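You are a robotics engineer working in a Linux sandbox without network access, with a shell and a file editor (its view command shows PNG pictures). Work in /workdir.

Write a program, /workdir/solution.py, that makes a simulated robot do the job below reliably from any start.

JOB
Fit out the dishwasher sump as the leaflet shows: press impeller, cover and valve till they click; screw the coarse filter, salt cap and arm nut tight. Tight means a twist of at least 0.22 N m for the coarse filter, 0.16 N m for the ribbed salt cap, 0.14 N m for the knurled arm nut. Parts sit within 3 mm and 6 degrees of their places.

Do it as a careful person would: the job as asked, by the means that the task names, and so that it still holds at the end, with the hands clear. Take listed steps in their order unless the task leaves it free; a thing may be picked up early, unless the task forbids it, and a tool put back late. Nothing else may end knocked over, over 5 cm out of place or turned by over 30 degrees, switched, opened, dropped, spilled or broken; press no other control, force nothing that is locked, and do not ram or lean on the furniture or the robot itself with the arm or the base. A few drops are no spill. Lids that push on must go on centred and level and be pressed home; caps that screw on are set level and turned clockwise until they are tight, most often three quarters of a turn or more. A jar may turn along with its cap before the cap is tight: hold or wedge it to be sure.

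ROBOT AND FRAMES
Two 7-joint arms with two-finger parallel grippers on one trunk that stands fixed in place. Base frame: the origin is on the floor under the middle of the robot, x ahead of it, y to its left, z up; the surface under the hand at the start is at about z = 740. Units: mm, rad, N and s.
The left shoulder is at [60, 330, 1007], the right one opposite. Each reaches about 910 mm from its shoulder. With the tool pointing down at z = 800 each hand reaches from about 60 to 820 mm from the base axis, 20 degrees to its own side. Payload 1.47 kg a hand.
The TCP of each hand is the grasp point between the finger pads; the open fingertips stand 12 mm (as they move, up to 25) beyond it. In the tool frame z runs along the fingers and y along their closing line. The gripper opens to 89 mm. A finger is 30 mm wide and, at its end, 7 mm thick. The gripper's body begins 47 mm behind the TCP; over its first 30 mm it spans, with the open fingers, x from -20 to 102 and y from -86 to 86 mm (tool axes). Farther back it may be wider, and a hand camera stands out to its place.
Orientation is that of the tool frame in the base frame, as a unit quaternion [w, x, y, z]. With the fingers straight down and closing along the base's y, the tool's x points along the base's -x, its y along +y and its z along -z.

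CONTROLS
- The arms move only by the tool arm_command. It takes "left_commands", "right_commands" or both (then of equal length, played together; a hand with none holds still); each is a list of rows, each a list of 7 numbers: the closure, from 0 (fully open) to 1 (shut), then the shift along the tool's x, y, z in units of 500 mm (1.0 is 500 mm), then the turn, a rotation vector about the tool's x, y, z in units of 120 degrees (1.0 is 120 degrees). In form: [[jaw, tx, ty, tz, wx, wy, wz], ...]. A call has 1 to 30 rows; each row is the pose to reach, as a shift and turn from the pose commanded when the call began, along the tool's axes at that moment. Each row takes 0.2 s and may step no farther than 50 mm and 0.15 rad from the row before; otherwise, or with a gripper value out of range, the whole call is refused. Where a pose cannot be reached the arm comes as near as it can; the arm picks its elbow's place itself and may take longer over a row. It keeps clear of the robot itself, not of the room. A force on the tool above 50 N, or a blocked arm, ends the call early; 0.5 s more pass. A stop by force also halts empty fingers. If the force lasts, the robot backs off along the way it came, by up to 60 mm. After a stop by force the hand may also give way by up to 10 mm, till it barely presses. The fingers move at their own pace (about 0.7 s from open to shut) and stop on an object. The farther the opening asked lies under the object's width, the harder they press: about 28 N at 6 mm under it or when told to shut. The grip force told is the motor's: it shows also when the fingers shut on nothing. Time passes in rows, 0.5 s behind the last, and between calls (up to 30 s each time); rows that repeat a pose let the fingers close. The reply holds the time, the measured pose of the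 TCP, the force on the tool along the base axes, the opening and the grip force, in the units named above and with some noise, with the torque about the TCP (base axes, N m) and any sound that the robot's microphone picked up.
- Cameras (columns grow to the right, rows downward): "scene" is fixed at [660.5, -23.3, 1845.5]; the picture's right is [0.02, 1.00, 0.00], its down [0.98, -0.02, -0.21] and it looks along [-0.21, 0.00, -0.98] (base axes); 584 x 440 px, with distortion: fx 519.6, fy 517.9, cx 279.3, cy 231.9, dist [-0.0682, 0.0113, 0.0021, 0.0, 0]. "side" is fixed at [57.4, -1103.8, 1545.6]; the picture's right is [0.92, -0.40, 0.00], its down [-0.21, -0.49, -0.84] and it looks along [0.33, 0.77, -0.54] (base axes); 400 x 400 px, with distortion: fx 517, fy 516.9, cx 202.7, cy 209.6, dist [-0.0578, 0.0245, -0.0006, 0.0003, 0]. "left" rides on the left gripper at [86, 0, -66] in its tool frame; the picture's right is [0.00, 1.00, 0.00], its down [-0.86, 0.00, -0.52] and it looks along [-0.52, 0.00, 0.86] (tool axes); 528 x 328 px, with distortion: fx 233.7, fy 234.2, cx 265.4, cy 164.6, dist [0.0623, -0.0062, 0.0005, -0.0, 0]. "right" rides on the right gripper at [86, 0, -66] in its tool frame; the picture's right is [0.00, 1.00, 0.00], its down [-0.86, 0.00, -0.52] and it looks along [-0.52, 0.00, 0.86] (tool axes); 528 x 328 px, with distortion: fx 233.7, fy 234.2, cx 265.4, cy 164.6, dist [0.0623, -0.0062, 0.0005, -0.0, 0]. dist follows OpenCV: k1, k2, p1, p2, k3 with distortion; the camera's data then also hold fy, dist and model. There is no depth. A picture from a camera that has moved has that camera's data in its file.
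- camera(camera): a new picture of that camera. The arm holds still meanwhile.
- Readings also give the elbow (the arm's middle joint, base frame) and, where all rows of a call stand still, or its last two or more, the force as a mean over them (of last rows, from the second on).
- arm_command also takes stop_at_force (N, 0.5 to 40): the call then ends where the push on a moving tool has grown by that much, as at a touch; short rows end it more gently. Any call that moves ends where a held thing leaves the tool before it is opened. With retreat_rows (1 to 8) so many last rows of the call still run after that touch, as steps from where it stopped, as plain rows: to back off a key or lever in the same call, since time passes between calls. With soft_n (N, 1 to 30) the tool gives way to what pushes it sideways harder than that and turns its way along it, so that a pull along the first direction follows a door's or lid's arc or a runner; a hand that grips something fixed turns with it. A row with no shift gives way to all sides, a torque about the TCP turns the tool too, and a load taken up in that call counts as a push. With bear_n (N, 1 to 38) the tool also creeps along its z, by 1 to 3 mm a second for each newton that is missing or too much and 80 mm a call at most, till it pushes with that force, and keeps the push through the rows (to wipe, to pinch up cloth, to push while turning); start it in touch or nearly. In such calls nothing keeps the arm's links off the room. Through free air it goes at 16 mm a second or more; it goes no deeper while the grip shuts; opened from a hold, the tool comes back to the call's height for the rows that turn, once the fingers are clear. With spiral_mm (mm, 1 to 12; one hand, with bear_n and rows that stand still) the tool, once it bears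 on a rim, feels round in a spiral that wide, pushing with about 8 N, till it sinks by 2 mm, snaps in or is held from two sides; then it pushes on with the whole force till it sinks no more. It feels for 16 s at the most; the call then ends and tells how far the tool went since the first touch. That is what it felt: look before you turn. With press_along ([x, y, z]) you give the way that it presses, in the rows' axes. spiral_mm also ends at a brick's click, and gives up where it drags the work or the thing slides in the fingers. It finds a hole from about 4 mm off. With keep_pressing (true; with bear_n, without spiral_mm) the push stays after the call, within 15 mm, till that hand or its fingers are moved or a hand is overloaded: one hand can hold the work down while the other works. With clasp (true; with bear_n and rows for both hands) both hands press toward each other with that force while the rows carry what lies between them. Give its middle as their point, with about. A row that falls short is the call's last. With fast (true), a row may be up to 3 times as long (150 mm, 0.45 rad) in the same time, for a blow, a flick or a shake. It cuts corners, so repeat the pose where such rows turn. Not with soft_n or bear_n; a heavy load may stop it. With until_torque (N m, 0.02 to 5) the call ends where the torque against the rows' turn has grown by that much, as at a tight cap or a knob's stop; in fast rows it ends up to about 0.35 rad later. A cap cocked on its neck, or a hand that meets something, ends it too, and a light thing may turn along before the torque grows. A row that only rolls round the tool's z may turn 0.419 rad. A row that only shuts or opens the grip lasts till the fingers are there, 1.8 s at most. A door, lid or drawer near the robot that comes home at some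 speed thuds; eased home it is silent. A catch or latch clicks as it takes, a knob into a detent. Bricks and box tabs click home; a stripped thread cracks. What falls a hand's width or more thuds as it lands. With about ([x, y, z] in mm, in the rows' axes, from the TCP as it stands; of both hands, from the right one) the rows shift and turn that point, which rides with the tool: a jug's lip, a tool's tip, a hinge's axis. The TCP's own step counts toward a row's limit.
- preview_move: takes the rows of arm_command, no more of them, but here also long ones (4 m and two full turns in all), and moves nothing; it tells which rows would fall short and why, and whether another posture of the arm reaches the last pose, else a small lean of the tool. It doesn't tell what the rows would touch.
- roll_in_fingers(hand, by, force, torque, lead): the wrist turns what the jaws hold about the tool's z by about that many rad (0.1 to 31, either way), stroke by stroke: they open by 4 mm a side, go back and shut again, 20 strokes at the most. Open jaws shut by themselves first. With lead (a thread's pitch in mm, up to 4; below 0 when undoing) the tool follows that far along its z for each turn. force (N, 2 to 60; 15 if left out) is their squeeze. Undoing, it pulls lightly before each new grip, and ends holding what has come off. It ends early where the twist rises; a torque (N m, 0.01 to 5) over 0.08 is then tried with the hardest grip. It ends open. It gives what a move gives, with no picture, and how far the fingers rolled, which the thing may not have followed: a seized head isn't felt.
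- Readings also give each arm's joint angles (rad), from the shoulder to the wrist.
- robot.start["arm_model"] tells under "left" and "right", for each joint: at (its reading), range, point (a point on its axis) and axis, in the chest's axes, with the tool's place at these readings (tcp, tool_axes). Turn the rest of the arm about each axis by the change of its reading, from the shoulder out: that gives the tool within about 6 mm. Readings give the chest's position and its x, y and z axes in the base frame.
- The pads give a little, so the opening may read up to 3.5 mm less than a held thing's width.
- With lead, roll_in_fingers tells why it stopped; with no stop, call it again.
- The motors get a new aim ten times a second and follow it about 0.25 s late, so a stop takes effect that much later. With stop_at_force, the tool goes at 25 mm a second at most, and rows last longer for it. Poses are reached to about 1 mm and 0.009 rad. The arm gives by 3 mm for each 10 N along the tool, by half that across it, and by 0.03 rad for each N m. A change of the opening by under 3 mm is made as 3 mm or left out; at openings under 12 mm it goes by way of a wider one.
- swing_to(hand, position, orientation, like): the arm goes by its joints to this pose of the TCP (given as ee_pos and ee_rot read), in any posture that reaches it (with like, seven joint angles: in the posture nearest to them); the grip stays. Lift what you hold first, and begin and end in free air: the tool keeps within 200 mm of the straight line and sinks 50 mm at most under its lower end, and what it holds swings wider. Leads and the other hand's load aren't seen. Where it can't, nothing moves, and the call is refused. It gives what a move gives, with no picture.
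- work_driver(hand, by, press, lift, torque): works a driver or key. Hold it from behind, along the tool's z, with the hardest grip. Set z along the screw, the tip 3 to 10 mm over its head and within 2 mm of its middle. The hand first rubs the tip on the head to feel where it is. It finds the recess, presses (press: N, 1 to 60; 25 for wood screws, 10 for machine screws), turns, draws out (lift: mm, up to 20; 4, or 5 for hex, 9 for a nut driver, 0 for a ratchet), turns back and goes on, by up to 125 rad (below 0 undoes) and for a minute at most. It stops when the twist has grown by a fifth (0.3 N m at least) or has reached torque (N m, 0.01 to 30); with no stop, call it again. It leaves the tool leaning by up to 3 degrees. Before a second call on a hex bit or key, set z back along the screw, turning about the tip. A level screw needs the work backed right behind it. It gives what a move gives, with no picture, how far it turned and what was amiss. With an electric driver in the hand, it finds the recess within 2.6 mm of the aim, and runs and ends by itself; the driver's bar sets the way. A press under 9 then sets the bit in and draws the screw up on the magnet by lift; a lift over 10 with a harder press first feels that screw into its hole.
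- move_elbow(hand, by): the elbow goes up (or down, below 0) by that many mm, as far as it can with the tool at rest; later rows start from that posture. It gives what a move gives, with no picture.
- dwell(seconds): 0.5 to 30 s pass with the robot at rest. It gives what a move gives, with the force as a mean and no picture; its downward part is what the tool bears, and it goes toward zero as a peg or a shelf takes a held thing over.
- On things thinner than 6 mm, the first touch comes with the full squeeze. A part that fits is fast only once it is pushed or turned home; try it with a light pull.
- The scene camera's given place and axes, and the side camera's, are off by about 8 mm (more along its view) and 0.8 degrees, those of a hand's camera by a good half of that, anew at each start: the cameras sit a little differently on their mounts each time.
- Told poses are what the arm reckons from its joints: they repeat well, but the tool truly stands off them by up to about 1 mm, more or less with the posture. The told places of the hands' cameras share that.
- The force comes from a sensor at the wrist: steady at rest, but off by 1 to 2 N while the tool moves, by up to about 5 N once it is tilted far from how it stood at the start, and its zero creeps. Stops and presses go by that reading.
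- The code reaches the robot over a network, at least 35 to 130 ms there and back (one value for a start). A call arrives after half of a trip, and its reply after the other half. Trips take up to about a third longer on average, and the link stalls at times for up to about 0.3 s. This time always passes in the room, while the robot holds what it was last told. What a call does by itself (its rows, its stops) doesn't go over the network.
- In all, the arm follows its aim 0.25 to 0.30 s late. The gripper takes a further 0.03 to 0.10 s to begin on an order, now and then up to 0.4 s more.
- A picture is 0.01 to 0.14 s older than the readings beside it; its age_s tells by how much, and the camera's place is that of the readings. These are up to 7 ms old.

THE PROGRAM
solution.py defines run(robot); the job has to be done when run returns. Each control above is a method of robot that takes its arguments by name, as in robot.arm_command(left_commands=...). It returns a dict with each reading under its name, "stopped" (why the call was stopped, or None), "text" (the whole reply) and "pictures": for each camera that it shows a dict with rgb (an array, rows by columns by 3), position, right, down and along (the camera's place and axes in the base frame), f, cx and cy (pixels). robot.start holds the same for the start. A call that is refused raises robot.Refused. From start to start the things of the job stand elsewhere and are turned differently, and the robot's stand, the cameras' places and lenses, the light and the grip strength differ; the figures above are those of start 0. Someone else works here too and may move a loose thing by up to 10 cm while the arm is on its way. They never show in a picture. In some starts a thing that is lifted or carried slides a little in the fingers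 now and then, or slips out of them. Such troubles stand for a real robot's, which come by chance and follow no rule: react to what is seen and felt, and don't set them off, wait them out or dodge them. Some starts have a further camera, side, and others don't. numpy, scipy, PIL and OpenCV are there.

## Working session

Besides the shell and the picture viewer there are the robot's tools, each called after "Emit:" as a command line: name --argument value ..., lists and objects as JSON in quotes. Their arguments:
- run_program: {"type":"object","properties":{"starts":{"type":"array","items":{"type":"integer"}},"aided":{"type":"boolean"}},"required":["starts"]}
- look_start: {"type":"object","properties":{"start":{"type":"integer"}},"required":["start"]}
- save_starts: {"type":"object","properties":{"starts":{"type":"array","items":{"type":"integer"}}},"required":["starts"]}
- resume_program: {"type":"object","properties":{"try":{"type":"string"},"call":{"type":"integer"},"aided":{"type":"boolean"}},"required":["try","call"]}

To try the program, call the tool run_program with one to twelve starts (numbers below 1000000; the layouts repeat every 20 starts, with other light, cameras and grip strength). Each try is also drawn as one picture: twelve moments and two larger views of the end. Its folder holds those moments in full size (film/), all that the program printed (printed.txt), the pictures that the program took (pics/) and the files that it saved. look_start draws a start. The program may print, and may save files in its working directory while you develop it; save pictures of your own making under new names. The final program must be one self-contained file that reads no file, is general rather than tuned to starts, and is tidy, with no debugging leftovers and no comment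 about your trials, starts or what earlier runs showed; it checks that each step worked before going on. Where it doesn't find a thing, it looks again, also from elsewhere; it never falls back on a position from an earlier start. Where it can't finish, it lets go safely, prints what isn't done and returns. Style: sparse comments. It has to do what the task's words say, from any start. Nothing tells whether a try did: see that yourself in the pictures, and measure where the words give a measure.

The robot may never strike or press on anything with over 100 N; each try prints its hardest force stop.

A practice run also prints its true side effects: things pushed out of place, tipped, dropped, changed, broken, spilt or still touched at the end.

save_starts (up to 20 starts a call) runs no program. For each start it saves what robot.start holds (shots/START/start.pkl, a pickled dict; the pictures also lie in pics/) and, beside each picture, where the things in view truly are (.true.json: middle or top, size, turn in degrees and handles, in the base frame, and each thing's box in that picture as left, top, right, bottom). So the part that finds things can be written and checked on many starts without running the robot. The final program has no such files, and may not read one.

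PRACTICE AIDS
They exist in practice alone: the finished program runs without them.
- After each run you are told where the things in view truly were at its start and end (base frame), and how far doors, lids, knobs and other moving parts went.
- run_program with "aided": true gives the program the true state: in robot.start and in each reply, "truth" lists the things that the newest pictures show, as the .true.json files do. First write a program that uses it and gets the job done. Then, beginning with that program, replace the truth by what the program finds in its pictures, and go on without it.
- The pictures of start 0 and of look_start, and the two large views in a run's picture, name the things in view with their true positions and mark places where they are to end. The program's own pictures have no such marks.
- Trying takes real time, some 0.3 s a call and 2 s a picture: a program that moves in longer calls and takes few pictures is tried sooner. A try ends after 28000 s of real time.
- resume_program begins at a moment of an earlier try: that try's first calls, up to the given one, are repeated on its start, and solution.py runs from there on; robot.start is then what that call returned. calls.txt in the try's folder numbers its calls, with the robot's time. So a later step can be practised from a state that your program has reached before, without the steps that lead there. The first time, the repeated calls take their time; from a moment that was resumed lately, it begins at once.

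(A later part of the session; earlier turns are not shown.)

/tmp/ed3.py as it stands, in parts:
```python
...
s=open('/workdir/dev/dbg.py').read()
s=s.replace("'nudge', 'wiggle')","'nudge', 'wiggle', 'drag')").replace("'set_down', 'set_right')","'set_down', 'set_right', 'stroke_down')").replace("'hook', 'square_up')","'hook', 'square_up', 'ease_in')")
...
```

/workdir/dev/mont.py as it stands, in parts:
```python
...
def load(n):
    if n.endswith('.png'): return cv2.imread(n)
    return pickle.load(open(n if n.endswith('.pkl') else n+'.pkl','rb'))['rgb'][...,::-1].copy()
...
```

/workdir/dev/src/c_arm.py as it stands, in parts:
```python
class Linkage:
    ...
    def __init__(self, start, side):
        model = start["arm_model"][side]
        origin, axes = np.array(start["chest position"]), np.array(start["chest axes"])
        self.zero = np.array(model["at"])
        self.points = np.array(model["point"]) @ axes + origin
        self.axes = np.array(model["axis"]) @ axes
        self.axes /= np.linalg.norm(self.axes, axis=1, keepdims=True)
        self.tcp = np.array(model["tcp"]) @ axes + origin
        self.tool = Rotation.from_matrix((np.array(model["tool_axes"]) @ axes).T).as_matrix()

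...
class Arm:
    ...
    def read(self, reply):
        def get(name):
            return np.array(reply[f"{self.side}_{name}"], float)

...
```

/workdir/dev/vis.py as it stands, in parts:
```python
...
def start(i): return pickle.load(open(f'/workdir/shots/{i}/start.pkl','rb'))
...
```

Emit:
run_program --starts '[130,131,132,133,134,135,136,137,138,139,144,147]'

```text
start 130: the program ran to its end; ended at 761 s after 348 calls; force stops 0; side effects: none; picture: runs/020_start130/film.png
truly, at the start (base frame, mm): micro filter middle [513.0, 135.0, 785.0], turned -90.0 degrees; flat filter middle [648.0, 180.0, 781.0], turned -90.0 degrees; seal ring middle [503.0, -265.0, 764.0], turned -90.0 degrees; bearing ring middle [588.0, -265.0, 765.0], turned -90.0 degrees; short spray arm middle [588.0, -440.0, 769.0], turned 0.0 degrees; thrust washer middle [588.0, -345.0, 764.0], turned -90.0 degrees; pump impeller middle [678.0, 305.0, 774.0], turned -90.0 degrees; pump cover middle [593.0, 305.0, 773.0], turned -90.0 degrees; check valve middle [513.0, 305.0, 776.0], turned -90.0 degrees; coarse filter middle [513.0, 225.0, 790.0], turned -90.0 degrees; ribbed salt cap middle [503.0, -355.0, 771.0], turned -90.0 degrees; knurled arm nut middle [663.0, -305.0, 771.0], turned -90.0 degrees; sump housing middle [588.0, -76.0, 823.0], turned -90.0 degrees; sump kit board middle [588.0, -65.0, 755.0], turned -90.0 degrees
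truly, at the end (base frame, mm): micro filter middle [554.0, 0.0, 801.0], turned -103.0 degrees; flat filter middle [555.0, 0.0, 823.0], turned -90.0 degrees; seal ring middle [542.0, -157.0, 814.0], turned -96.0 degrees; bearing ring middle [599.0, -95.0, 849.0], turned -89.0 degrees; short spray arm middle [599.0, -95.0, 860.0], turned 90.0 degrees; thrust washer middle [599.0, -94.0, 869.0], turned -94.0 degrees; pump impeller middle [639.0, 25.0, 817.0], turned -86.0 degrees; pump cover middle [639.0, 25.0, 823.0], turned -85.0 degrees; check valve middle [641.0, -35.0, 811.0], turned -104.0 degrees; coarse filter middle [555.0, -1.0, 817.0], turned 113.0 degrees; ribbed salt cap middle [541.0, -157.0, 826.0], turned -92.0 degrees; knurled arm nut middle [600.0, -95.0, 881.0], turned -81.0 degrees; sump housing middle [588.0, -76.0, 823.0], turned -90.0 degrees; sump kit board middle [588.0, -65.0, 755.0], turned -90.0 degrees; sump leaflet middle [929.0, -139.0, 873.0], turned -80.0 degrees
The sump is fitted out.

start 131: the program ran to its end; ended at 893 s after 390 calls; force stops 0; side effects: none; picture: runs/020_start131/film.png
truly, at the start (base frame, mm): micro filter middle [463.0, 185.0, 785.0], turned -90.0 degrees; flat filter middle [598.0, 230.0, 781.0], turned -90.0 degrees; seal ring middle [453.0, -215.0, 764.0], turned -90.0 degrees; bearing ring middle [538.0, -215.0, 765.0], turned -90.0 degrees; short spray arm middle [538.0, -390.0, 769.0], turned 0.0 degrees; thrust washer middle [538.0, -295.0, 764.0], turned -90.0 degrees; pump impeller middle [628.0, 355.0, 774.0], turned -90.0 degrees; pump cover middle [543.0, 355.0, 773.0], turned -90.0 degrees; check valve middle [463.0, 355.0, 776.0], turned -90.0 degrees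; coarse filter middle [463.0, 275.0, 790.0], turned -90.0 degrees; ribbed salt cap middle [453.0, -305.0, 771.0], turned -90.0 degrees; knurled arm nut middle [613.0, -255.0, 771.0], turned -90.0 degrees; sump housing middle [538.0, -26.0, 823.0], turned -90.0 degrees; sump kit board middle [538.0, -15.0, 755.0], turned -90.0 degrees
truly, at the end (base frame, mm): micro filter middle [502.0, 49.0, 801.0], turned -116.0 degrees; flat filter middle [501.0, 49.0, 823.0], turned -89.0 degrees; seal ring middle [491.0, -106.0, 814.0], turned -94.0 degrees; bearing ring middle [547.0, -44.0, 849.0], turned -88.0 degrees; short spray arm middle [547.0, -44.0, 860.0], turned -89.0 degrees; thrust washer middle [547.0, -44.0, 869.0], turned -93.0 degrees; pump cover middle [585.0, 77.0, 823.0], turned -86.0 degrees; check valve middle [588.0, 17.0, 811.0], turned -92.0 degrees; coarse filter middle [501.0, 50.0, 817.0], turned 115.0 degrees; ribbed salt cap middle [491.0, -106.0, 826.0], turned -89.0 degrees; knurled arm nut middle [548.0, -43.0, 881.0], turned -92.0 degrees; sump housing middle [535.0, -25.0, 823.0], turned -89.0 degrees; sump kit board middle [538.0, -15.0, 755.0], turned -90.0 degrees; sump leaflet middle [843.0, -89.0, 873.0], turned -87.0 degrees
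the left hand was stopped as it rose.
the right hand was stopped as it rose.
The sump is fitted out.

start 132: the program ran to its end; ended at 914 s after 407 calls; force stops 0; side effects: none; picture: runs/020_start132/film.png
truly, at the start (base frame, mm): micro filter middle [513.0, 185.0, 785.0], turned -90.0 degrees; flat filter middle [648.0, 230.0, 781.0], turned -90.0 degrees; seal ring middle [503.0, -215.0, 764.0], turned -90.0 degrees; bearing ring middle [588.0, -215.0, 765.0], turned -90.0 degrees; short spray arm middle [588.0, -390.0, 769.0], turned 0.0 degrees; thrust washer middle [588.0, -295.0, 764.0], turned -90.0 degrees; pump impeller middle [678.0, 355.0, 774.0], turned -90.0 degrees; pump cover middle [593.0, 355.0, 773.0], turned -90.0 degrees; check valve middle [513.0, 355.0, 776.0], turned -90.0 degrees; coarse filter middle [513.0, 275.0, 790.0], turned -90.0 degrees; ribbed salt cap middle [503.0, -305.0, 771.0], turned -90.0 degrees; knurled arm nut middle [663.0, -255.0, 771.0], turned -90.0 degrees; sump housing middle [588.0, -26.0, 823.0], turned -90.0 degrees; sump kit board middle [588.0, -15.0, 755.0], turned -90.0 degrees
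truly, at the end (base frame, mm): micro filter middle [556.0, 49.0, 801.0], turned -86.0 degrees; flat filter middle [556.0, 49.0, 823.0], turned -90.0 degrees; seal ring middle [542.0, -107.0, 814.0], turned -96.0 degrees; bearing ring middle [600.0, -45.0, 849.0], turned -90.0 degrees; short spray arm middle [599.0, -46.0, 860.0], turned 89.0 degrees; thrust washer middle [599.0, -45.0, 869.0], turned -96.0 degrees; pump impeller middle [640.0, 75.0, 817.0], turned -87.0 degrees; pump cover middle [640.0, 75.0, 823.0], turned -162.0 degrees; check valve middle [641.0, 15.0, 811.0], turned -92.0 degrees; coarse filter middle [555.0, 49.0, 817.0], turned 117.0 degrees; ribbed salt cap middle [542.0, -107.0, 826.0], turned -79.0 degrees; knurled arm nut middle [600.0, -45.0, 881.0], turned -84.0 degrees; sump housing middle [588.0, -26.0, 823.0], turned -90.0 degrees; sump kit board middle [588.0, -15.0, 755.0], turned -90.0 degrees; sump leaflet middle [912.0, 56.0, 873.0], turned -83.0 degrees
the short spray arm does not go in.
The sump is fitted out.

start 133: the program ran to its end; ended at 776 s after 350 calls; force stops 0; side effects: none; picture: runs/020_start133/film.png
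truly, at the start (base frame, mm): micro filter middle [463.0, 185.0, 785.0], turned -90.0 degrees; flat filter middle [598.0, 230.0, 781.0], turned -90.0 degrees; seal ring middle [453.0, -215.0, 764.0], turned -90.0 degrees; bearing ring middle [538.0, -215.0, 765.0], turned -90.0 degrees; short spray arm middle [538.0, -390.0, 769.0], turned 0.0 degrees; thrust washer middle [538.0, -295.0, 764.0], turned -90.0 degrees; pump impeller middle [628.0, 355.0, 774.0], turned -90.0 degrees; pump cover middle [543.0, 355.0, 773.0], turned -90.0 degrees; check valve middle [463.0, 355.0, 776.0], turned -90.0 degrees; coarse filter middle [463.0, 275.0, 790.0], turned -90.0 degrees; ribbed salt cap middle [453.0, -305.0, 771.0], turned -90.0 degrees; knurled arm nut middle [613.0, -255.0, 771.0], turned -90.0 degrees; sump housing middle [538.0, -26.0, 823.0], turned -90.0 degrees; sump kit board middle [538.0, -15.0, 755.0], turned -90.0 degrees
truly, at the end (base frame, mm): micro filter middle [506.0, 49.0, 801.0], turned -88.0 degrees; flat filter middle [506.0, 49.0, 823.0], turned -90.0 degrees; seal ring middle [492.0, -107.0, 814.0], turned -96.0 degrees; bearing ring middle [550.0, -45.0, 849.0], turned -89.0 degrees; short spray arm middle [549.0, -45.0, 860.0], turned 90.0 degrees; thrust washer middle [549.0, -45.0, 869.0], turned -95.0 degrees; pump impeller middle [589.0, 75.0, 817.0], turned -89.0 degrees; pump cover middle [589.0, 75.0, 823.0], turned -164.0 degrees; check valve middle [591.0, 15.0, 811.0], turned -94.0 degrees; coarse filter middle [505.0, 49.0, 817.0], turned 115.0 degrees; ribbed salt cap middle [491.0, -107.0, 826.0], turned -89.0 degrees; knurled arm nut middle [550.0, -45.0, 881.0], turned -80.0 degrees; sump housing middle [538.0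, -26.0, 823.0], turned -90.0 degrees; sump kit board middle [538.0, -15.0, 755.0], turned -90.0 degrees; sump leaflet middle [851.0, -121.0, 873.0], turned -94.0 degrees
The sump is fitted out.

start 134: the program ran to its end; ended at 878 s after 369 calls; force stops 0; side effects: none; picture: runs/020_start134/film.png
truly, at the start (base frame, mm): micro filter middle [463.0, 235.0, 785.0], turned -90.0 degrees; flat filter middle [598.0, 280.0, 781.0], turned -90.0 degrees; seal ring middle [453.0, -165.0, 764.0], turned -90.0 degrees; bearing ring middle [538.0, -165.0, 765.0], turned -90.0 degrees; short spray arm middle [538.0, -340.0, 769.0], turned 0.0 degrees; thrust washer middle [538.0, -245.0, 764.0], turned -90.0 degrees; pump impeller middle [628.0, 405.0, 774.0], turned -90.0 degrees; pump cover middle [543.0, 405.0, 773.0], turned -90.0 degrees; check valve middle [463.0, 405.0, 776.0], turned -90.0 degrees; coarse filter middle [463.0, 325.0, 790.0], turned -90.0 degrees; ribbed salt cap middle [453.0, -255.0, 771.0], turned -90.0 degrees; knurled arm nut middle [613.0, -205.0, 771.0], turned -90.0 degrees; sump housing middle [538.0, 24.0, 823.0], turned -90.0 degrees; sump kit board middle [538.0, 35.0, 755.0], turned -90.0 degrees
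truly, at the end (base frame, mm): micro filter middle [503.0, 100.0, 801.0], turned -90.0 degrees; flat filter middle [504.0, 100.0, 823.0], turned -90.0 degrees; seal ring middle [491.0, -57.0, 814.0], turned -98.0 degrees; bearing ring middle [548.0, 5.0, 849.0], turned -89.0 degrees; short spray arm middle [548.0, 5.0, 860.0], turned 89.0 degrees; thrust washer middle [549.0, 6.0, 869.0], turned -95.0 degrees; pump impeller middle [588.0, 125.0, 817.0], turned -89.0 degrees; pump cover middle [588.0, 125.0, 823.0], turned -167.0 degrees; check valve middle [590.0, 65.0, 811.0], turned -97.0 degrees; coarse filter middle [504.0, 100.0, 817.0], turned 119.0 degrees; ribbed salt cap middle [490.0, -56.0, 826.0], turned -78.0 degrees; knurled arm nut middle [548.0, 5.0, 881.0], turned -77.0 degrees; sump housing middle [536.0, 24.0, 823.0], turned -90.0 degrees; sump kit board middle [538.0, 35.0, 755.0], turned -90.0 degrees
The sump is fitted out.

start 135: the program ran to its end; ended at 773 s after 345 calls; force stops 0; side effects: none; picture: runs/020_start135/film.png
truly, at the start (base frame, mm): micro filter middle [463.0, 85.0, 785.0], turned -90.0 degrees; flat filter middle [598.0, 130.0, 781.0], turned -90.0 degrees; seal ring middle [453.0, -315.0, 764.0], turned -90.0 degrees; bearing ring middle [538.0, -315.0, 765.0], turned -90.0 degrees; short spray arm middle [538.0, -490.0, 769.0], turned 0.0 degrees; thrust washer middle [538.0, -395.0, 764.0], turned -90.0 degrees; pump impeller middle [628.0, 255.0, 774.0], turned -90.0 degrees; pump cover middle [543.0, 255.0, 773.0], turned -90.0 degrees; check valve middle [463.0, 255.0, 776.0], turned -90.0 degrees; coarse filter middle [463.0, 175.0, 790.0], turned -90.0 degrees; ribbed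 salt cap middle [453.0, -405.0, 771.0], turned -90.0 degrees; knurled arm nut middle [613.0, -355.0, 771.0], turned -90.0 degrees; sump housing middle [538.0, -126.0, 823.0], turned -90.0 degrees; sump kit board middle [538.0, -115.0, 755.0], turned -90.0 degrees
truly, at the end (base frame, mm): micro filter middle [504.0, -50.0, 801.0], turned -100.0 degrees; flat filter middle [504.0, -50.0, 823.0], turned -90.0 degrees; seal ring middle [491.0, -206.0, 814.0], turned -91.0 degrees; bearing ring middle [548.0, -144.0, 849.0], turned -87.0 degrees; short spray arm middle [548.0, -145.0, 860.0], turned 89.0 degrees; thrust washer middle [548.0, -145.0, 869.0], turned -91.0 degrees; pump impeller middle [588.0, -25.0, 817.0], turned -87.0 degrees; pump cover middle [588.0, -25.0, 823.0], turned 170.0 degrees; check valve middle [590.0, -85.0, 811.0], turned -104.0 degrees; coarse filter middle [504.0, -50.0, 817.0], turned 107.0 degrees; ribbed salt cap middle [490.0, -206.0, 826.0], turned -89.0 degrees; knurled arm nut middle [548.0, -144.0, 881.0], turned -92.0 degrees; sump housing middle [536.0, -125.0, 823.0], turned -91.0 degrees; sump kit board middle [538.0, -115.0, 755.0], turned -90.0 degrees; sump leaflet middle [847.0, -226.0, 873.0], turned -84.0 degrees
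The sump is fitted out.

start 136: the program ran to its end; ended at 777 s after 357 calls; force stops 0; side effects: none; picture: runs/020_start136/film.png
truly, at the start (base frame, mm): micro filter middle [463.0, 135.0, 785.0], turned -90.0 degrees; flat filter middle [598.0, 180.0, 781.0], turned -90.0 degrees; seal ring middle [453.0, -265.0, 764.0], turned -90.0 degrees; bearing ring middle [538.0, -265.0, 765.0], turned -90.0 degrees; short spray arm middle [538.0, -440.0, 769.0], turned 0.0 degrees; thrust washer middle [538.0, -345.0, 764.0], turned -90.0 degrees; pump impeller middle [628.0, 305.0, 774.0], turned -90.0 degrees; pump cover middle [543.0, 305.0, 773.0], turned -90.0 degrees; check valve middle [463.0, 305.0, 776.0], turned -90.0 degrees; coarse filter middle [463.0, 225.0, 790.0], turned -90.0 degrees; ribbed salt cap middle [453.0, -355.0, 771.0], turned -90.0 degrees; knurled arm nut middle [613.0, -305.0, 771.0], turned -90.0 degrees; sump housing middle [538.0, -76.0, 823.0], turned -90.0 degrees; sump kit board middle [538.0, -65.0, 755.0], turned -90.0 degrees
truly, at the end (base frame, mm): micro filter middle [504.0, -1.0, 801.0], turned -86.0 degrees; flat filter middle [504.0, -1.0, 823.0], turned -90.0 degrees; seal ring middle [491.0, -157.0, 814.0], turned -98.0 degrees; bearing ring middle [549.0, -95.0, 849.0], turned -87.0 degrees; short spray arm middle [548.0, -95.0, 860.0], turned 90.0 degrees; thrust washer middle [548.0, -95.0, 869.0], turned -91.0 degrees; pump impeller middle [588.0, 25.0, 817.0], turned -87.0 degrees; pump cover middle [588.0, 25.0, 823.0], turned -88.0 degrees; check valve middle [590.0, -35.0, 811.0], turned -91.0 degrees; coarse filter middle [504.0, -1.0, 817.0], turned 109.0 degrees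; ribbed salt cap middle [490.0, -157.0, 826.0], turned -91.0 degrees; knurled arm nut middle [548.0, -95.0, 881.0], turned -91.0 degrees; sump housing middle [537.0, -76.0, 823.0], turned -90.0 degrees; sump kit board middle [538.0, -65.0, 755.0], turned -90.0 degrees
The sump is fitted out.

start 137: the program ran to its end; ended at 790 s after 364 calls; force stops 0; side effects: none; picture: runs/020_start137/film.png
truly, at the start (base frame, mm): micro filter middle [363.0, 85.0, 785.0], turned -90.0 degrees; flat filter middle [498.0, 130.0, 781.0], turned -90.0 degrees; seal ring middle [353.0, -315.0, 764.0], turned -90.0 degrees; bearing ring middle [438.0, -315.0, 765.0], turned -90.0 degrees; short spray arm middle [438.0, -490.0, 769.0], turned 0.0 degrees; thrust washer middle [438.0, -395.0, 764.0], turned -90.0 degrees; pump impeller middle [528.0, 255.0, 774.0], turned -90.0 degrees; pump cover middle [443.0, 255.0, 773.0], turned -90.0 degrees; check valve middle [363.0, 255.0, 776.0], turned -90.0 degrees; coarse filter middle [363.0, 175.0, 790.0], turned -90.0 degrees; ribbed salt cap middle [353.0, -405.0, 771.0], turned -90.0 degrees; knurled arm nut middle [513.0, -355.0, 771.0], turned -90.0 degrees; sump housing middle [438.0, -126.0, 823.0], turned -90.0 degrees; sump kit board middle [438.0, -115.0, 755.0], turned -90.0 degrees; sump leaflet middle [764.0, -166.0, 873.0], turned -84.0 degrees
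truly, at the end (base frame, mm): micro filter middle [406.0, -51.0, 801.0], turned -99.0 degrees; flat filter middle [406.0, -50.0, 823.0], turned -90.0 degrees; seal ring middle [393.0, -207.0, 814.0], turned -88.0 degrees; bearing ring middle [450.0, -145.0, 849.0], turned -97.0 degrees; short spray arm middle [450.0, -145.0, 860.0], turned 90.0 degrees; thrust washer middle [450.0, -145.0, 869.0], turned -97.0 degrees; pump impeller middle [489.0, -25.0, 817.0], turned -92.0 degrees; pump cover middle [489.0, -25.0, 823.0], turned -85.0 degrees; check valve middle [491.0, -85.0, 811.0], turned -90.0 degrees; coarse filter middle [405.0, -51.0, 817.0], turned 97.0 degrees; ribbed salt cap middle [392.0, -207.0, 826.0], turned -81.0 degrees; knurled arm nut middle [450.0, -145.0, 881.0], turned -86.0 degrees; sump housing middle [438.0, -126.0, 823.0], turned -90.0 degrees; sump kit board middle [438.0, -115.0, 755.0], turned -90.0 degrees; sump leaflet middle [764.0, -166.0, 873.0], turned -84.0 degrees
the fingers missed the pump cover.
The sump is fitted out.

start 138: the program ran to its end; ended at 771 s after 353 calls; force stops 0; side effects: none; picture: runs/020_start138/film.png
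truly, at the start (base frame, mm): micro filter middle [413.0, 235.0, 785.0], turned -90.0 degrees; flat filter middle [548.0, 280.0, 781.0], turned -90.0 degrees; seal ring middle [403.0, -165.0, 764.0], turned -90.0 degrees; bearing ring middle [488.0, -165.0, 765.0], turned -90.0 degrees; short spray arm middle [488.0, -340.0, 769.0], turned 0.0 degrees; thrust washer middle [488.0, -245.0, 764.0], turned -90.0 degrees; pump impeller middle [578.0, 405.0, 774.0], turned -90.0 degrees; pump cover middle [493.0, 405.0, 773.0], turned -90.0 degrees; check valve middle [413.0, 405.0, 776.0], turned -90.0 degrees; coarse filter middle [413.0, 325.0, 790.0], turned -90.0 degrees; ribbed salt cap middle [403.0, -255.0, 771.0], turned -90.0 degrees; knurled arm nut middle [563.0, -205.0, 771.0], turned -90.0 degrees; sump housing middle [488.0, 24.0, 823.0], turned -90.0 degrees; sump kit board middle [488.0, 35.0, 755.0], turned -90.0 degrees
truly, at the end (base frame, mm): micro filter middle [455.0, 100.0, 801.0], turned -91.0 degrees; flat filter middle [455.0, 100.0, 823.0], turned -91.0 degrees; seal ring middle [441.0, -57.0, 814.0], turned -98.0 degrees; bearing ring middle [499.0, 5.0, 849.0], turned -89.0 degrees; short spray arm middle [499.0, 5.0, 860.0], turned 90.0 degrees; thrust washer middle [499.0, 6.0, 869.0], turned -93.0 degrees; pump impeller middle [539.0, 125.0, 817.0], turned -90.0 degrees; pump cover middle [539.0, 125.0, 823.0], turned -154.0 degrees; check valve middle [541.0, 65.0, 811.0], turned -88.0 degrees; coarse filter middle [455.0, 100.0, 817.0], turned 117.0 degrees; ribbed salt cap middle [441.0, -56.0, 826.0], turned -92.0 degrees; knurled arm nut middle [499.0, 5.0, 881.0], turned -91.0 degrees; sump housing middle [487.0, 24.0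, 823.0], turned -91.0 degrees; sump kit board middle [488.0, 35.0, 755.0], turned -90.0 degrees
The sump is fitted out.

start 139: the program ran to its end; ended at 791 s after 356 calls; force stops 0; side effects: none; picture: runs/020_start139/film.png
truly, at the start (base frame, mm): micro filter middle [413.0, 235.0, 785.0], turned -90.0 degrees; flat filter middle [548.0, 280.0, 781.0], turned -90.0 degrees; seal ring middle [403.0, -165.0, 764.0], turned -90.0 degrees; bearing ring middle [488.0, -165.0, 765.0], turned -90.0 degrees; short spray arm middle [488.0, -340.0, 769.0], turned 0.0 degrees; thrust washer middle [488.0, -245.0, 764.0], turned -90.0 degrees; pump impeller middle [578.0, 405.0, 774.0], turned -90.0 degrees; pump cover middle [493.0, 405.0, 773.0], turned -90.0 degrees; check valve middle [413.0, 405.0, 776.0], turned -90.0 degrees; coarse filter middle [413.0, 325.0, 790.0], turned -90.0 degrees; ribbed salt cap middle [403.0, -255.0, 771.0], turned -90.0 degrees; knurled arm nut middle [563.0, -205.0, 771.0], turned -90.0 degrees; sump housing middle [488.0, 24.0, 823.0], turned -90.0 degrees; sump kit board middle [488.0, 35.0, 755.0], turned -90.0 degrees; sump leaflet middle [824.0, 19.0, 873.0], turned -77.0 degrees
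truly, at the end (base frame, mm): micro filter middle [454.0, 100.0, 801.0], turned -90.0 degrees; flat filter middle [454.0, 100.0, 823.0], turned -90.0 degrees; seal ring middle [441.0, -57.0, 814.0], turned -44.0 degrees; bearing ring middle [499.0, 5.0, 849.0], turned -90.0 degrees; short spray arm middle [499.0, 5.0, 860.0], turned 90.0 degrees; thrust washer middle [499.0, 5.0, 869.0], turned -90.0 degrees; pump impeller middle [538.0, 125.0, 817.0], turned -91.0 degrees; pump cover middle [538.0, 125.0, 823.0], turned -152.0 degrees; check valve middle [540.0, 65.0, 811.0], turned -84.0 degrees; coarse filter middle [454.0, 99.0, 817.0], turned 116.0 degrees; ribbed salt cap middle [442.0, -57.0, 826.0], turned -94.0 degrees; knurled arm nut middle [500.0, 5.0, 881.0], turned -92.0 degrees; sump housing middle [488.0, 24.0, 823.0], turned -90.0 degrees; sump kit board middle [488.0, 35.0, 755.0], turned -90.0 degrees
the right hand was stopped on its way.
The sump is fitted out.

start 144: the program ran to its end; ended at 845 s after 379 calls; force stops 0; side effects: none; picture: runs/020_start144/film.png
truly, at the start (base frame, mm): micro filter middle [563.0, 85.0, 785.0], turned -90.0 degrees; flat filter middle [698.0, 130.0, 781.0], turned -90.0 degrees; seal ring middle [553.0, -315.0, 764.0], turned -90.0 degrees; bearing ring middle [638.0, -315.0, 765.0], turned -90.0 degrees; short spray arm middle [638.0, -490.0, 769.0], turned 0.0 degrees; thrust washer middle [638.0, -395.0, 764.0], turned -90.0 degrees; pump impeller middle [728.0, 255.0, 774.0], turned -90.0 degrees; pump cover middle [643.0, 255.0, 773.0], turned -90.0 degrees; check valve middle [563.0, 255.0, 776.0], turned -90.0 degrees; coarse filter middle [563.0, 175.0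, 790.0], turned -90.0 degrees; ribbed salt cap middle [553.0, -405.0, 771.0], turned -90.0 degrees; knurled arm nut middle [713.0, -355.0, 771.0], turned -90.0 degrees; sump housing middle [638.0, -126.0, 823.0], turned -90.0 degrees; sump kit board middle [638.0, -115.0, 755.0], turned -90.0 degrees
truly, at the end (base frame, mm): micro filter middle [605.0, -50.0, 801.0], turned -84.0 degrees; flat filter middle [605.0, -50.0, 823.0], turned -90.0 degrees; seal ring middle [591.0, -206.0, 814.0], turned -92.0 degrees; bearing ring middle [650.0, -144.0, 849.0], turned -90.0 degrees; short spray arm middle [649.0, -144.0, 860.0], turned 90.0 degrees; thrust washer middle [649.0, -145.0, 869.0], turned -95.0 degrees; pump impeller middle [689.0, -25.0, 817.0], turned -129.0 degrees; pump cover middle [689.0, -25.0, 823.0], turned -6.0 degrees; check valve middle [691.0, -85.0, 811.0], turned -133.0 degrees; coarse filter middle [605.0, -50.0, 817.0], turned 112.0 degrees; ribbed salt cap middle [591.0, -206.0, 826.0], turned -78.0 degrees; knurled arm nut middle [650.0, -144.0, 881.0], turned -80.0 degrees; sump housing middle [638.0, -125.0, 823.0], turned -90.0 degrees; sump kit board middle [638.0, -115.0, 755.0], turned -90.0 degrees; sump leaflet middle [916.0, -35.0, 873.0], turned -92.0 degrees
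The sump is fitted out.

start 147: the program ran to its end; ended at 764 s after 335 calls; force stops 0; side effects: none; picture: runs/020_start147/film.png
truly, at the start (base frame, mm): micro filter middle [513.0, 185.0, 785.0], turned -90.0 degrees; flat filter middle [648.0, 230.0, 781.0], turned -90.0 degrees; seal ring middle [503.0, -215.0, 764.0], turned -90.0 degrees; bearing ring middle [588.0, -215.0, 765.0], turned -90.0 degrees; short spray arm middle [588.0, -390.0, 769.0], turned 0.0 degrees; thrust washer middle [588.0, -295.0, 764.0], turned -90.0 degrees; pump impeller middle [678.0, 355.0, 774.0], turned -90.0 degrees; pump cover middle [593.0, 355.0, 773.0], turned -90.0 degrees; check valve middle [513.0, 355.0, 776.0], turned -90.0 degrees; coarse filter middle [513.0, 275.0, 790.0], turned -90.0 degrees; ribbed salt cap middle [503.0, -305.0, 771.0], turned -90.0 degrees; knurled arm nut middle [663.0, -255.0, 771.0], turned -90.0 degrees; sump housing middle [588.0, -26.0, 823.0], turned -90.0 degrees; sump kit board middle [588.0, -15.0, 755.0], turned -90.0 degrees
truly, at the end (base frame, mm): micro filter middle [555.0, 49.0, 801.0], turned -103.0 degrees; flat filter middle [555.0, 50.0, 823.0], turned -90.0 degrees; seal ring middle [541.0, -107.0, 814.0], turned -95.0 degrees; bearing ring middle [598.0, -45.0, 849.0], turned -88.0 degrees; short spray arm middle [599.0, -46.0, 860.0], turned 91.0 degrees; thrust washer middle [599.0, -45.0, 869.0], turned -97.0 degrees; pump impeller middle [639.0, 75.0, 817.0], turned -86.0 degrees; pump cover middle [639.0, 75.0, 823.0], turned -87.0 degrees; check valve middle [640.0, 15.0, 811.0], turned -92.0 degrees; coarse filter middle [555.0, 49.0, 817.0], turned 117.0 degrees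; ribbed salt cap middle [541.0, -107.0, 826.0], turned -77.0 degrees; knurled arm nut middle [599.0, -45.0, 881.0], turned -84.0 degrees; sump housing middle [587.0, -26.0, 823.0], turned -90.0 degrees; sump kit board middle [588.0, -15.0, 755.0], turned -90.0 degrees
The sump is fitted out.
```

View /workdir/runs/020_start131/film.png

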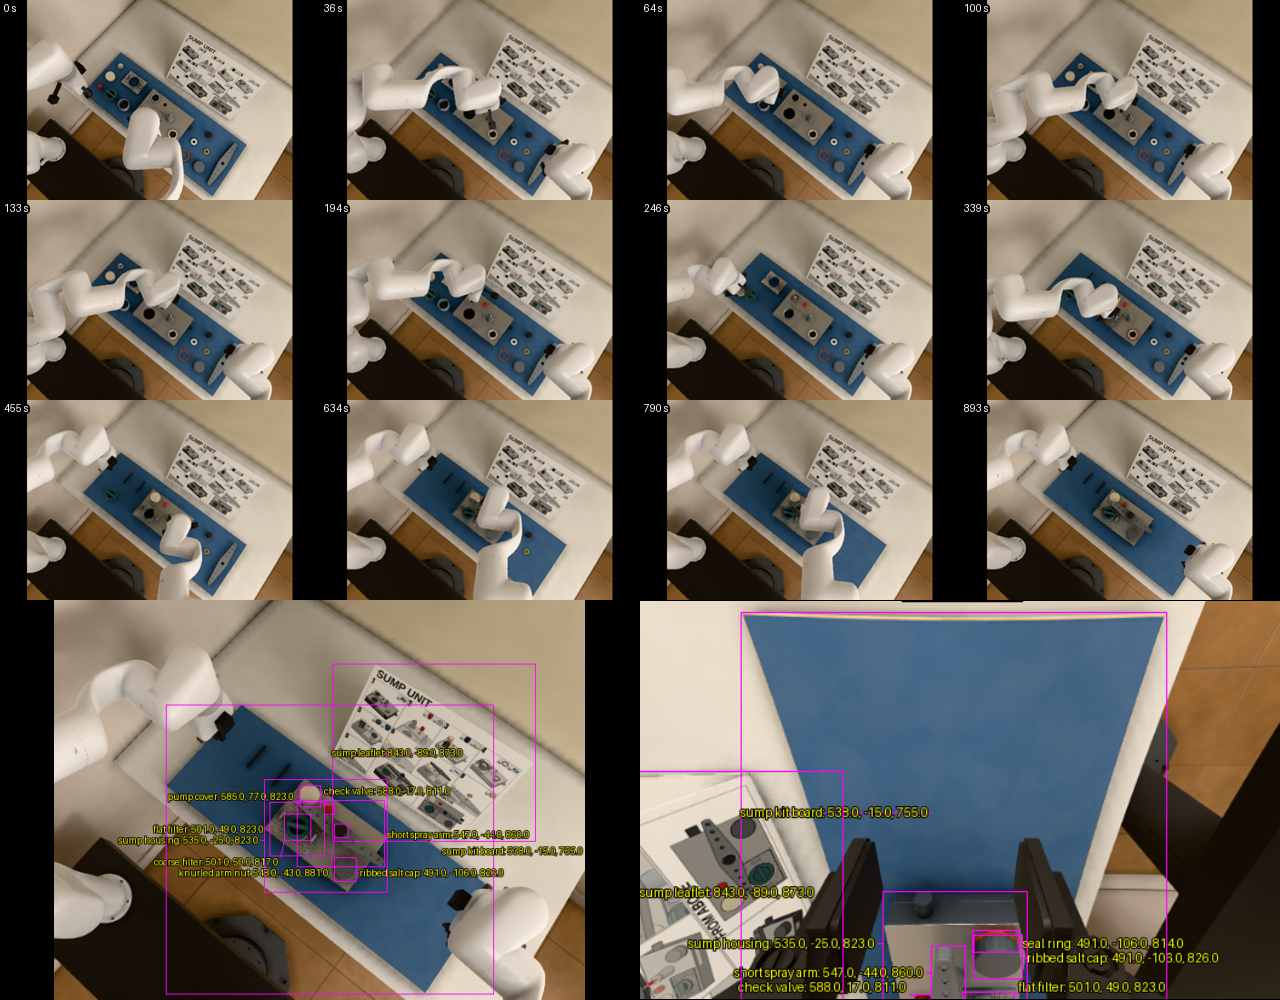

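```bash
cd /workdir/dev; rm -rf src_020; cp -r src src_020; cp ../solution.py solution_020.py
cd /workdir/runs/020_start131; ls . film | tr '\n' ' '; ls pics | grep png | tr '\n' ' '; cat printed.txt; sed -n '1,3p' calls.txt; grep -n camera calls.txt | awk '{printf "%s(%s) ", $1,$2}' | sed 's/[0-9]*://g'
```

```text
.: calls.txt film film.png pics printed.txt solution.py  film: 00_0s.png 01_36s.png 02_64s.png 03_100s.png 04_133s.png 05_194s.png 06_246s.png 07_339s.png 08_455s.png 09_634s.png 10_790s.png 11_893s.png 000_left.png 000_right.png 000_scene.png 000_side.png 007_right.png 011_right.png 015_right.png 021_left.png 025_left.png 027_left.png 030_right.png 039_left.png 048_left.png 059_left.png 068_left.png 090_left.png 100_left.png 103_left.png 106_left.png 108_left.png 120_left.png 141_left.png 152_left.png 161_left.png 163_left.png 165_left.png 172_left.png 190_right.png 203_right.png 227_right.png 230_left.png 237_left.png 260_right.png 266_right.png 285_left.png 293_left.png 322_right.png 332_right.png 340_right.png 343_right.png 355_right.png 359_right.png 361_right.png 363_right.png 376_right.png 386_right.png 388_right.png 398_right.png 409_right.png 411_right.png 417_right.png 440_right.png the left hand was stopped as it rose.
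the right hand was stopped as it rose.
The sump is fitted out.
1 3.6 s arm_command
2 7.1 s arm_command
3 10.2 s arm_command
5(13.2) 8(20.7) 11(25.7) 15(36.0) 18(43.5) 20(47.7) 22(51.8) 29(64.2) 36(75.4) 45(88.9) 52(103.4) 70(138.8) 78(150.1) 81(156.1) 83(165.2) 85(167.0) 96(182.4) 114(210.2) 124(224.6) 132(237.7) 134(241.5) 136(243.8) 142(255.3) 158(283.3) 170(298.8) 192(322.3) 195(328.5) 201(339.4) 222(377.1) 228(388.0) 245(474.1) 252(485.5) 279(547.9) 289(561.9) 296(574.6) 299(580.0) 311(597.8) 314(603.8) 316(612.4) 318(614.1) 331(632.9) 340(647.0) 342(651.7) 352(666.4) 362(679.8) 364(683.4) 370(693.9) 389(887.9) 
```

```bash
cd /workdir/runs/020_start131/pics; python3 - <<'E'
import cv2,numpy as np
ims=[cv2.imread(n+'_left.png') for n in ('090','100','108','141','152','172')]
cv2.imwrite('/tmp/e04.png',np.vstack([np.hstack(ims[:3]),np.hstack(ims[3:])]))
E
```

```text
(no output)
```

View /tmp/e04.png

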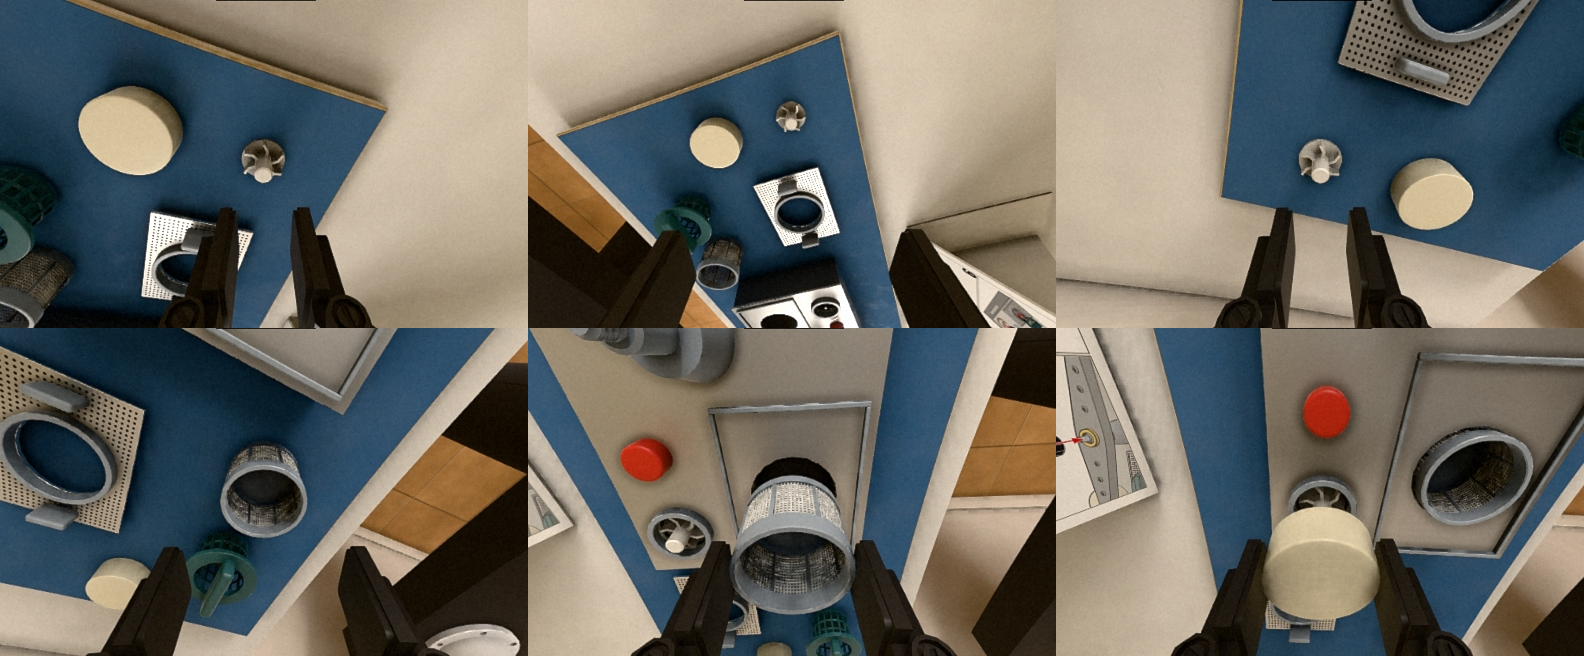

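```bash
cd /workdir/runs; ls 020_start132/pics | grep png | tail -22 | tr '\n' ' '; echo; ls 020_start137/pics | grep png | sed -n '16,30p' | tr '\n' ' '; echo; ls 020_start139/pics | grep png | sed -n '20,32p' | tr '\n' ' '; echo
python3 - <<'E'
import numpy as np
# end lists copied from the reply: housing (x,y,turn), then flat, coarse, cover, valve, cap, seal, bearing, arm, washer, nut, micro
D={130:[(588,-76,-90),(555,0),(555,-1),(639,25),(641,-35),(541,-157),(542,-157),(599,-95),(599,-95),(599,-94),(600,-95),(554,0)],
131:[(535,-25,-89),(501,49),(501,50),(585,77),(588,17),(491,-106),(491,-106),(547,-44),(547,-44),(547,-44),(548,-43),(502,49)],
132:[(588,-26,-90),(556,49),(555,49),(640,75),(641,15),(542,-107),(542,-107),(600,-45),(599,-46),(599,-45),(600,-45),(556,49)],
133:[(538,-26,-90),(506,49),(505,49),(589,75),(591,15),(491,-107),(492,-107),(550,-45),(549,-45),(549,-45),(550,-45),(506,49)],
134:[(536,24,-90),(504,100),(504,100),(588,125),(590,65),(490,-56),(491,-57),(548,5),(548,5),(549,6),(548,5),(503,100)],
135:[(536,-125,-91),(504,-50),(504,-50),(588,-25),(590,-85),(490,-206),(491,-206),(548,-144),(548,-145),(548,-145),(548,-144),(504,-50)],
136:[(537,-76,-90),(504,-1),(504,-1),(588,25),(590,-35),(490,-157),(491,-157),(549,-95),(548,-95),(548,-95),(548,-95),(504,-1)],
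137:[(438,-126,-90),(406,-50),(405,-51),(489,-25),(491,-85),(392,-207),(393,-207),(450,-145),(450,-145),(450,-145),(450,-145),(406,-51)],
138:[(487,24,-91),(455,100),(455,100),(539,125),(541,65),(441,-56),(441,-57),(499,5),(499,5),(499,6),(499,5),(455,100)],
139:[(488,24,-90),(454,100),(454,99),(538,125),(540,65),(442,-57),(441,-57),(499,5),(499,5),(499,5),(500,5),(454,100)],
144:[(638,-125,-90),(605,-50),(605,-50),(689,-25),(691,-85),(591,-206),(591,-206),(650,-144),(649,-144),(649,-145),(650,-144),(605,-50)],
147:[(587,-26,-90),(555,50),(555,49),(639,75),(640,15),(541,-107),(541,-107),(598,-45),(599,-46),(599,-45),(599,-45),(555,49)]}
T=np.array([(-33,75),(-33,75),(51,101),(53,41),(-46,-81),(-46,-81),(12,-19),(12,-19),(12,-19),(12,-19),(-33,75)])
for k,v in D.items():
    a=np.radians(v[0][2]+90); R=np.array([[np.cos(a),-np.sin(a)],[np.sin(a),np.cos(a)]])
    print(k,'%.1f'%np.linalg.norm((np.array(v[1:])-v[0][:2])@R-T,axis=1).max(),end=' | ')
E
```

```text
279_left.png 281_left.png 289_left.png 315_right.png 325_right.png 333_right.png 336_right.png 344_right.png 354_right.png 365_right.png 380_right.png 384_right.png 386_right.png 388_right.png 394_right.png 401_right.png 404_right.png 414_right.png 425_right.png 428_right.png 434_right.png 457_right.png 
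088_left.png 106_left.png 118_left.png 129_left.png 133_left.png 146_left.png 151_left.png 156_left.png 159_left.png 163_left.png 165_left.png 173_left.png 192_right.png 200_right.png 220_right.png 
126_left.png 135_left.png 154_right.png 165_right.png 169_right.png 173_right.png 176_right.png 179_right.png 182_right.png 192_right.png 213_right.png 217_left.png 226_left.png 
130 1.4 | 131 1.4 | 132 1.4 | 133 1.0 | 134 1.4 | 135 2.5 | 136 1.0 | 137 1.4 | 138 1.6 | 139 1.4 | 144 1.4 | 147 1.4 | 
```

```bash
cd /workdir/runs; python3 - <<'E'
import cv2,numpy as np
L=[(132,'344_right'),(132,'354_right'),(132,'365_right'),(137,'151_left'),(137,'156_left'),(137,'165_left'),(139,'154_right'),(139,'165_right'),(139,'169_right')]
ims=[cv2.imread('020_start%d/pics/%s.png'%k) for k in L]
cv2.imwrite('/tmp/e05.png',np.vstack([np.hstack(ims[k:k+3]) for k in (0,3,6)]))
E
```

```text
(no output)
```

View /tmp/e05.png

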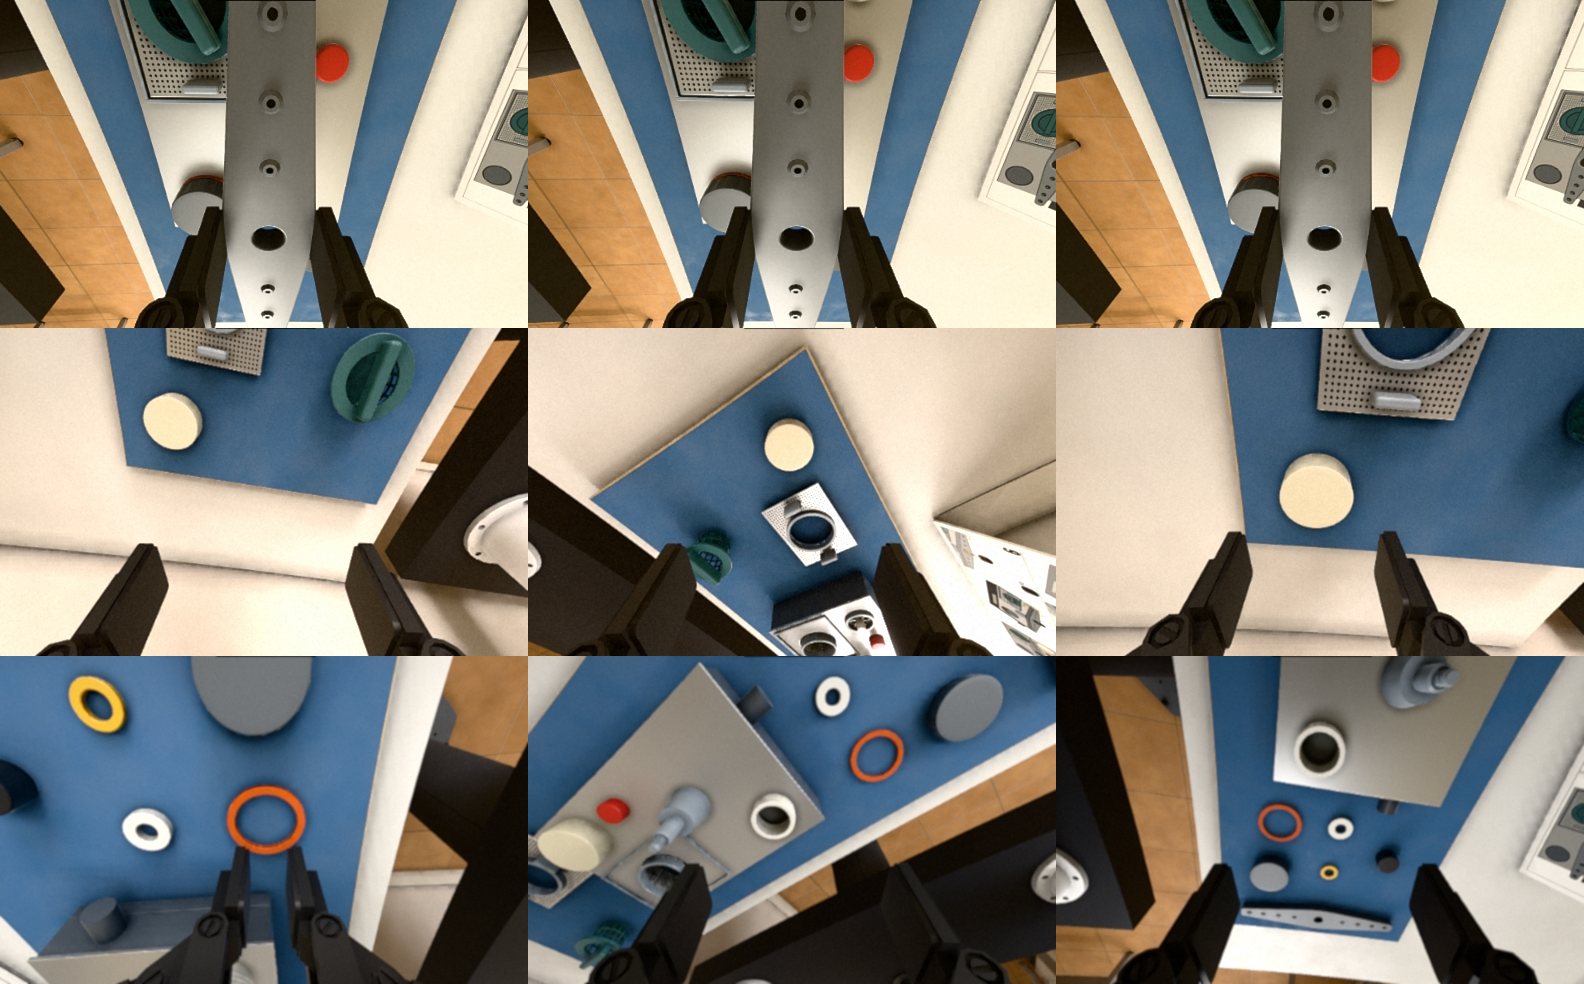

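```bash
cd /workdir/runs; for d in 014_start* 015_start* 018_start* 019_start*; do echo -n "${d:1:2}/${d:9}: "; sed 's/  */ /g; s/\[ /[/g; s/ \]/]/g' $d/log.txt | awk '/> install short/{f=1} /> install thrust/{f=0} f' | grep "< lower" | sed 's/.*lower [lr] \[\([^]]*\)\].* \([0-9.]*\) 5 -> /\1 \2/' | awk '{printf "%.1f ", $3-($4-812)}'; echo -n "| "; done; echo; sed -n '288,312p' 020_start132/calls.txt | awk '{printf "%s:%s ", $2, substr($4,1,3)}'
```

```text
14/42: 19.1 0.0 | 14/44: -0.2 | 14/49: 6.3 6.1 6.3 812.0 -0.9 | 14/57: -0.1 | 15/60: -0.4 | 15/61: 0.0 | 15/63: | 15/65: -0.1 | 15/66: 0.0 | 15/67: -0.1 | 15/68: 0.0 | 15/70: -0.1 | 15/72: -0.2 | 15/75: 2.9 | 18/108: -0.1 | 18/109: 0.1 | 18/110: | 18/111: 0.3 | 18/112: 0.0 | 18/113: -0.3 | 18/114: 0.1 | 18/115: -0.2 | 18/116: -0.2 | 18/117: -0.1 | 18/118: 0.0 | 18/119: -0.4 | 19/120: 0.0 | 19/121: 0.0 | 19/122: -0.1 | 19/123: 0.1 | 19/124: -0.1 | 19/125: 0.2 | 19/126: -0.3 | 19/127: 19.0 0.0 | 19/128: 19.1 19.0 0.2 | 19/129: -0.2 | 
561.0:arm 562.4:arm 562.4:cam 566.0:arm 567.4:arm 567.5:cam 569.9:arm 571.4:arm 573.1:arm 575.3:arm 578.7:arm 579.7:arm 579.7:cam 581.2:arm 582.2:arm 583.1:arm 584.1:arm 589.1:arm 590.1:arm 591.1:arm 592.1:arm 593.5:arm 593.5:cam 594.9:arm 595.9:arm 
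```

```bash
cd /workdir/dev
cat > /tmp/t27.py <<'E'
exec(open('/workdir/dev/off.py').read())
import collections
R=collections.defaultdict(list)
for f in sorted(glob.glob('/workdir/runs/01[678]_start*/0*.pkl')):
    p=pickle.load(open(f,'rb')); nm=f.split('/')[-1][4:-4].replace('_',' ')
    for t in p['truth']:
        if t['name']==nm and t.get('tilt',0)>35: R[(f.split('/')[-2],nm,t['tilt'],tuple(np.round((np.array(t['centre'])-p['bench']['deck'])/4).astype(int)*4))].append(int(f.split('/')[-1][:3]))
for k,v in R.items(): print(k[0],k[1],k[2],[int(x) for x in k[3]],v[:8])
import vis; m=vis.start(0)['arm_model']['left']; print(np.round(m['range'],2).tolist())
E
python3 /tmp/t27.py
```

```text
016_start80 coarse filter 74 [-36, 264, -20] [37, 38, 39]
016_start82 ribbed salt cap 89 [-92, 244, -784] [30]
016_start82 coarse filter 74 [-124, 288, -20] [32, 33, 34]
016_start83 check valve 53 [52, 36, 8] [34, 35, 36]
016_start85 check valve 180 [-72, 220, -36] [30, 31, 32]
016_start85 pump impeller 124 [60, 148, -40] [34, 35, 36]
016_start86 check valve 92 [-8, 236, -40] [26, 27, 28]
017_start103 short spray arm 164 [48, -188, -8] [28, 31]
017_start103 short spray arm 164 [44, -188, -8] [29, 30]
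017_start103 short spray arm 180 [0, -376, -44] [32]
017_start105 short spray arm 178 [-36, -248, -40] [31, 32, 33, 34, 35, 36, 37, 38]
017_start106 seal ring 62 [-60, -144, -24] [22, 23, 24, 26, 27, 28, 29, 30]
017_start106 seal ring 62 [-56, -144, -24] [25, 48, 49, 50, 62, 63]
018_start110 coarse filter 42 [-48, 68, 28] [46]
018_start110 coarse filter 42 [-44, 60, 28] [47, 48, 61, 62, 75, 76, 77, 89]
018_start110 coarse filter 42 [-40, 60, 28] [49, 50, 51, 52, 53, 54, 55, 56]
[[-3.05, 3.05], [-2.02, 2.06], [-3.05, 3.05], [-0.05, 3.16], [-3.05, 3.05], [-1.66, 3.11], [-3.05, 3.05]]
```

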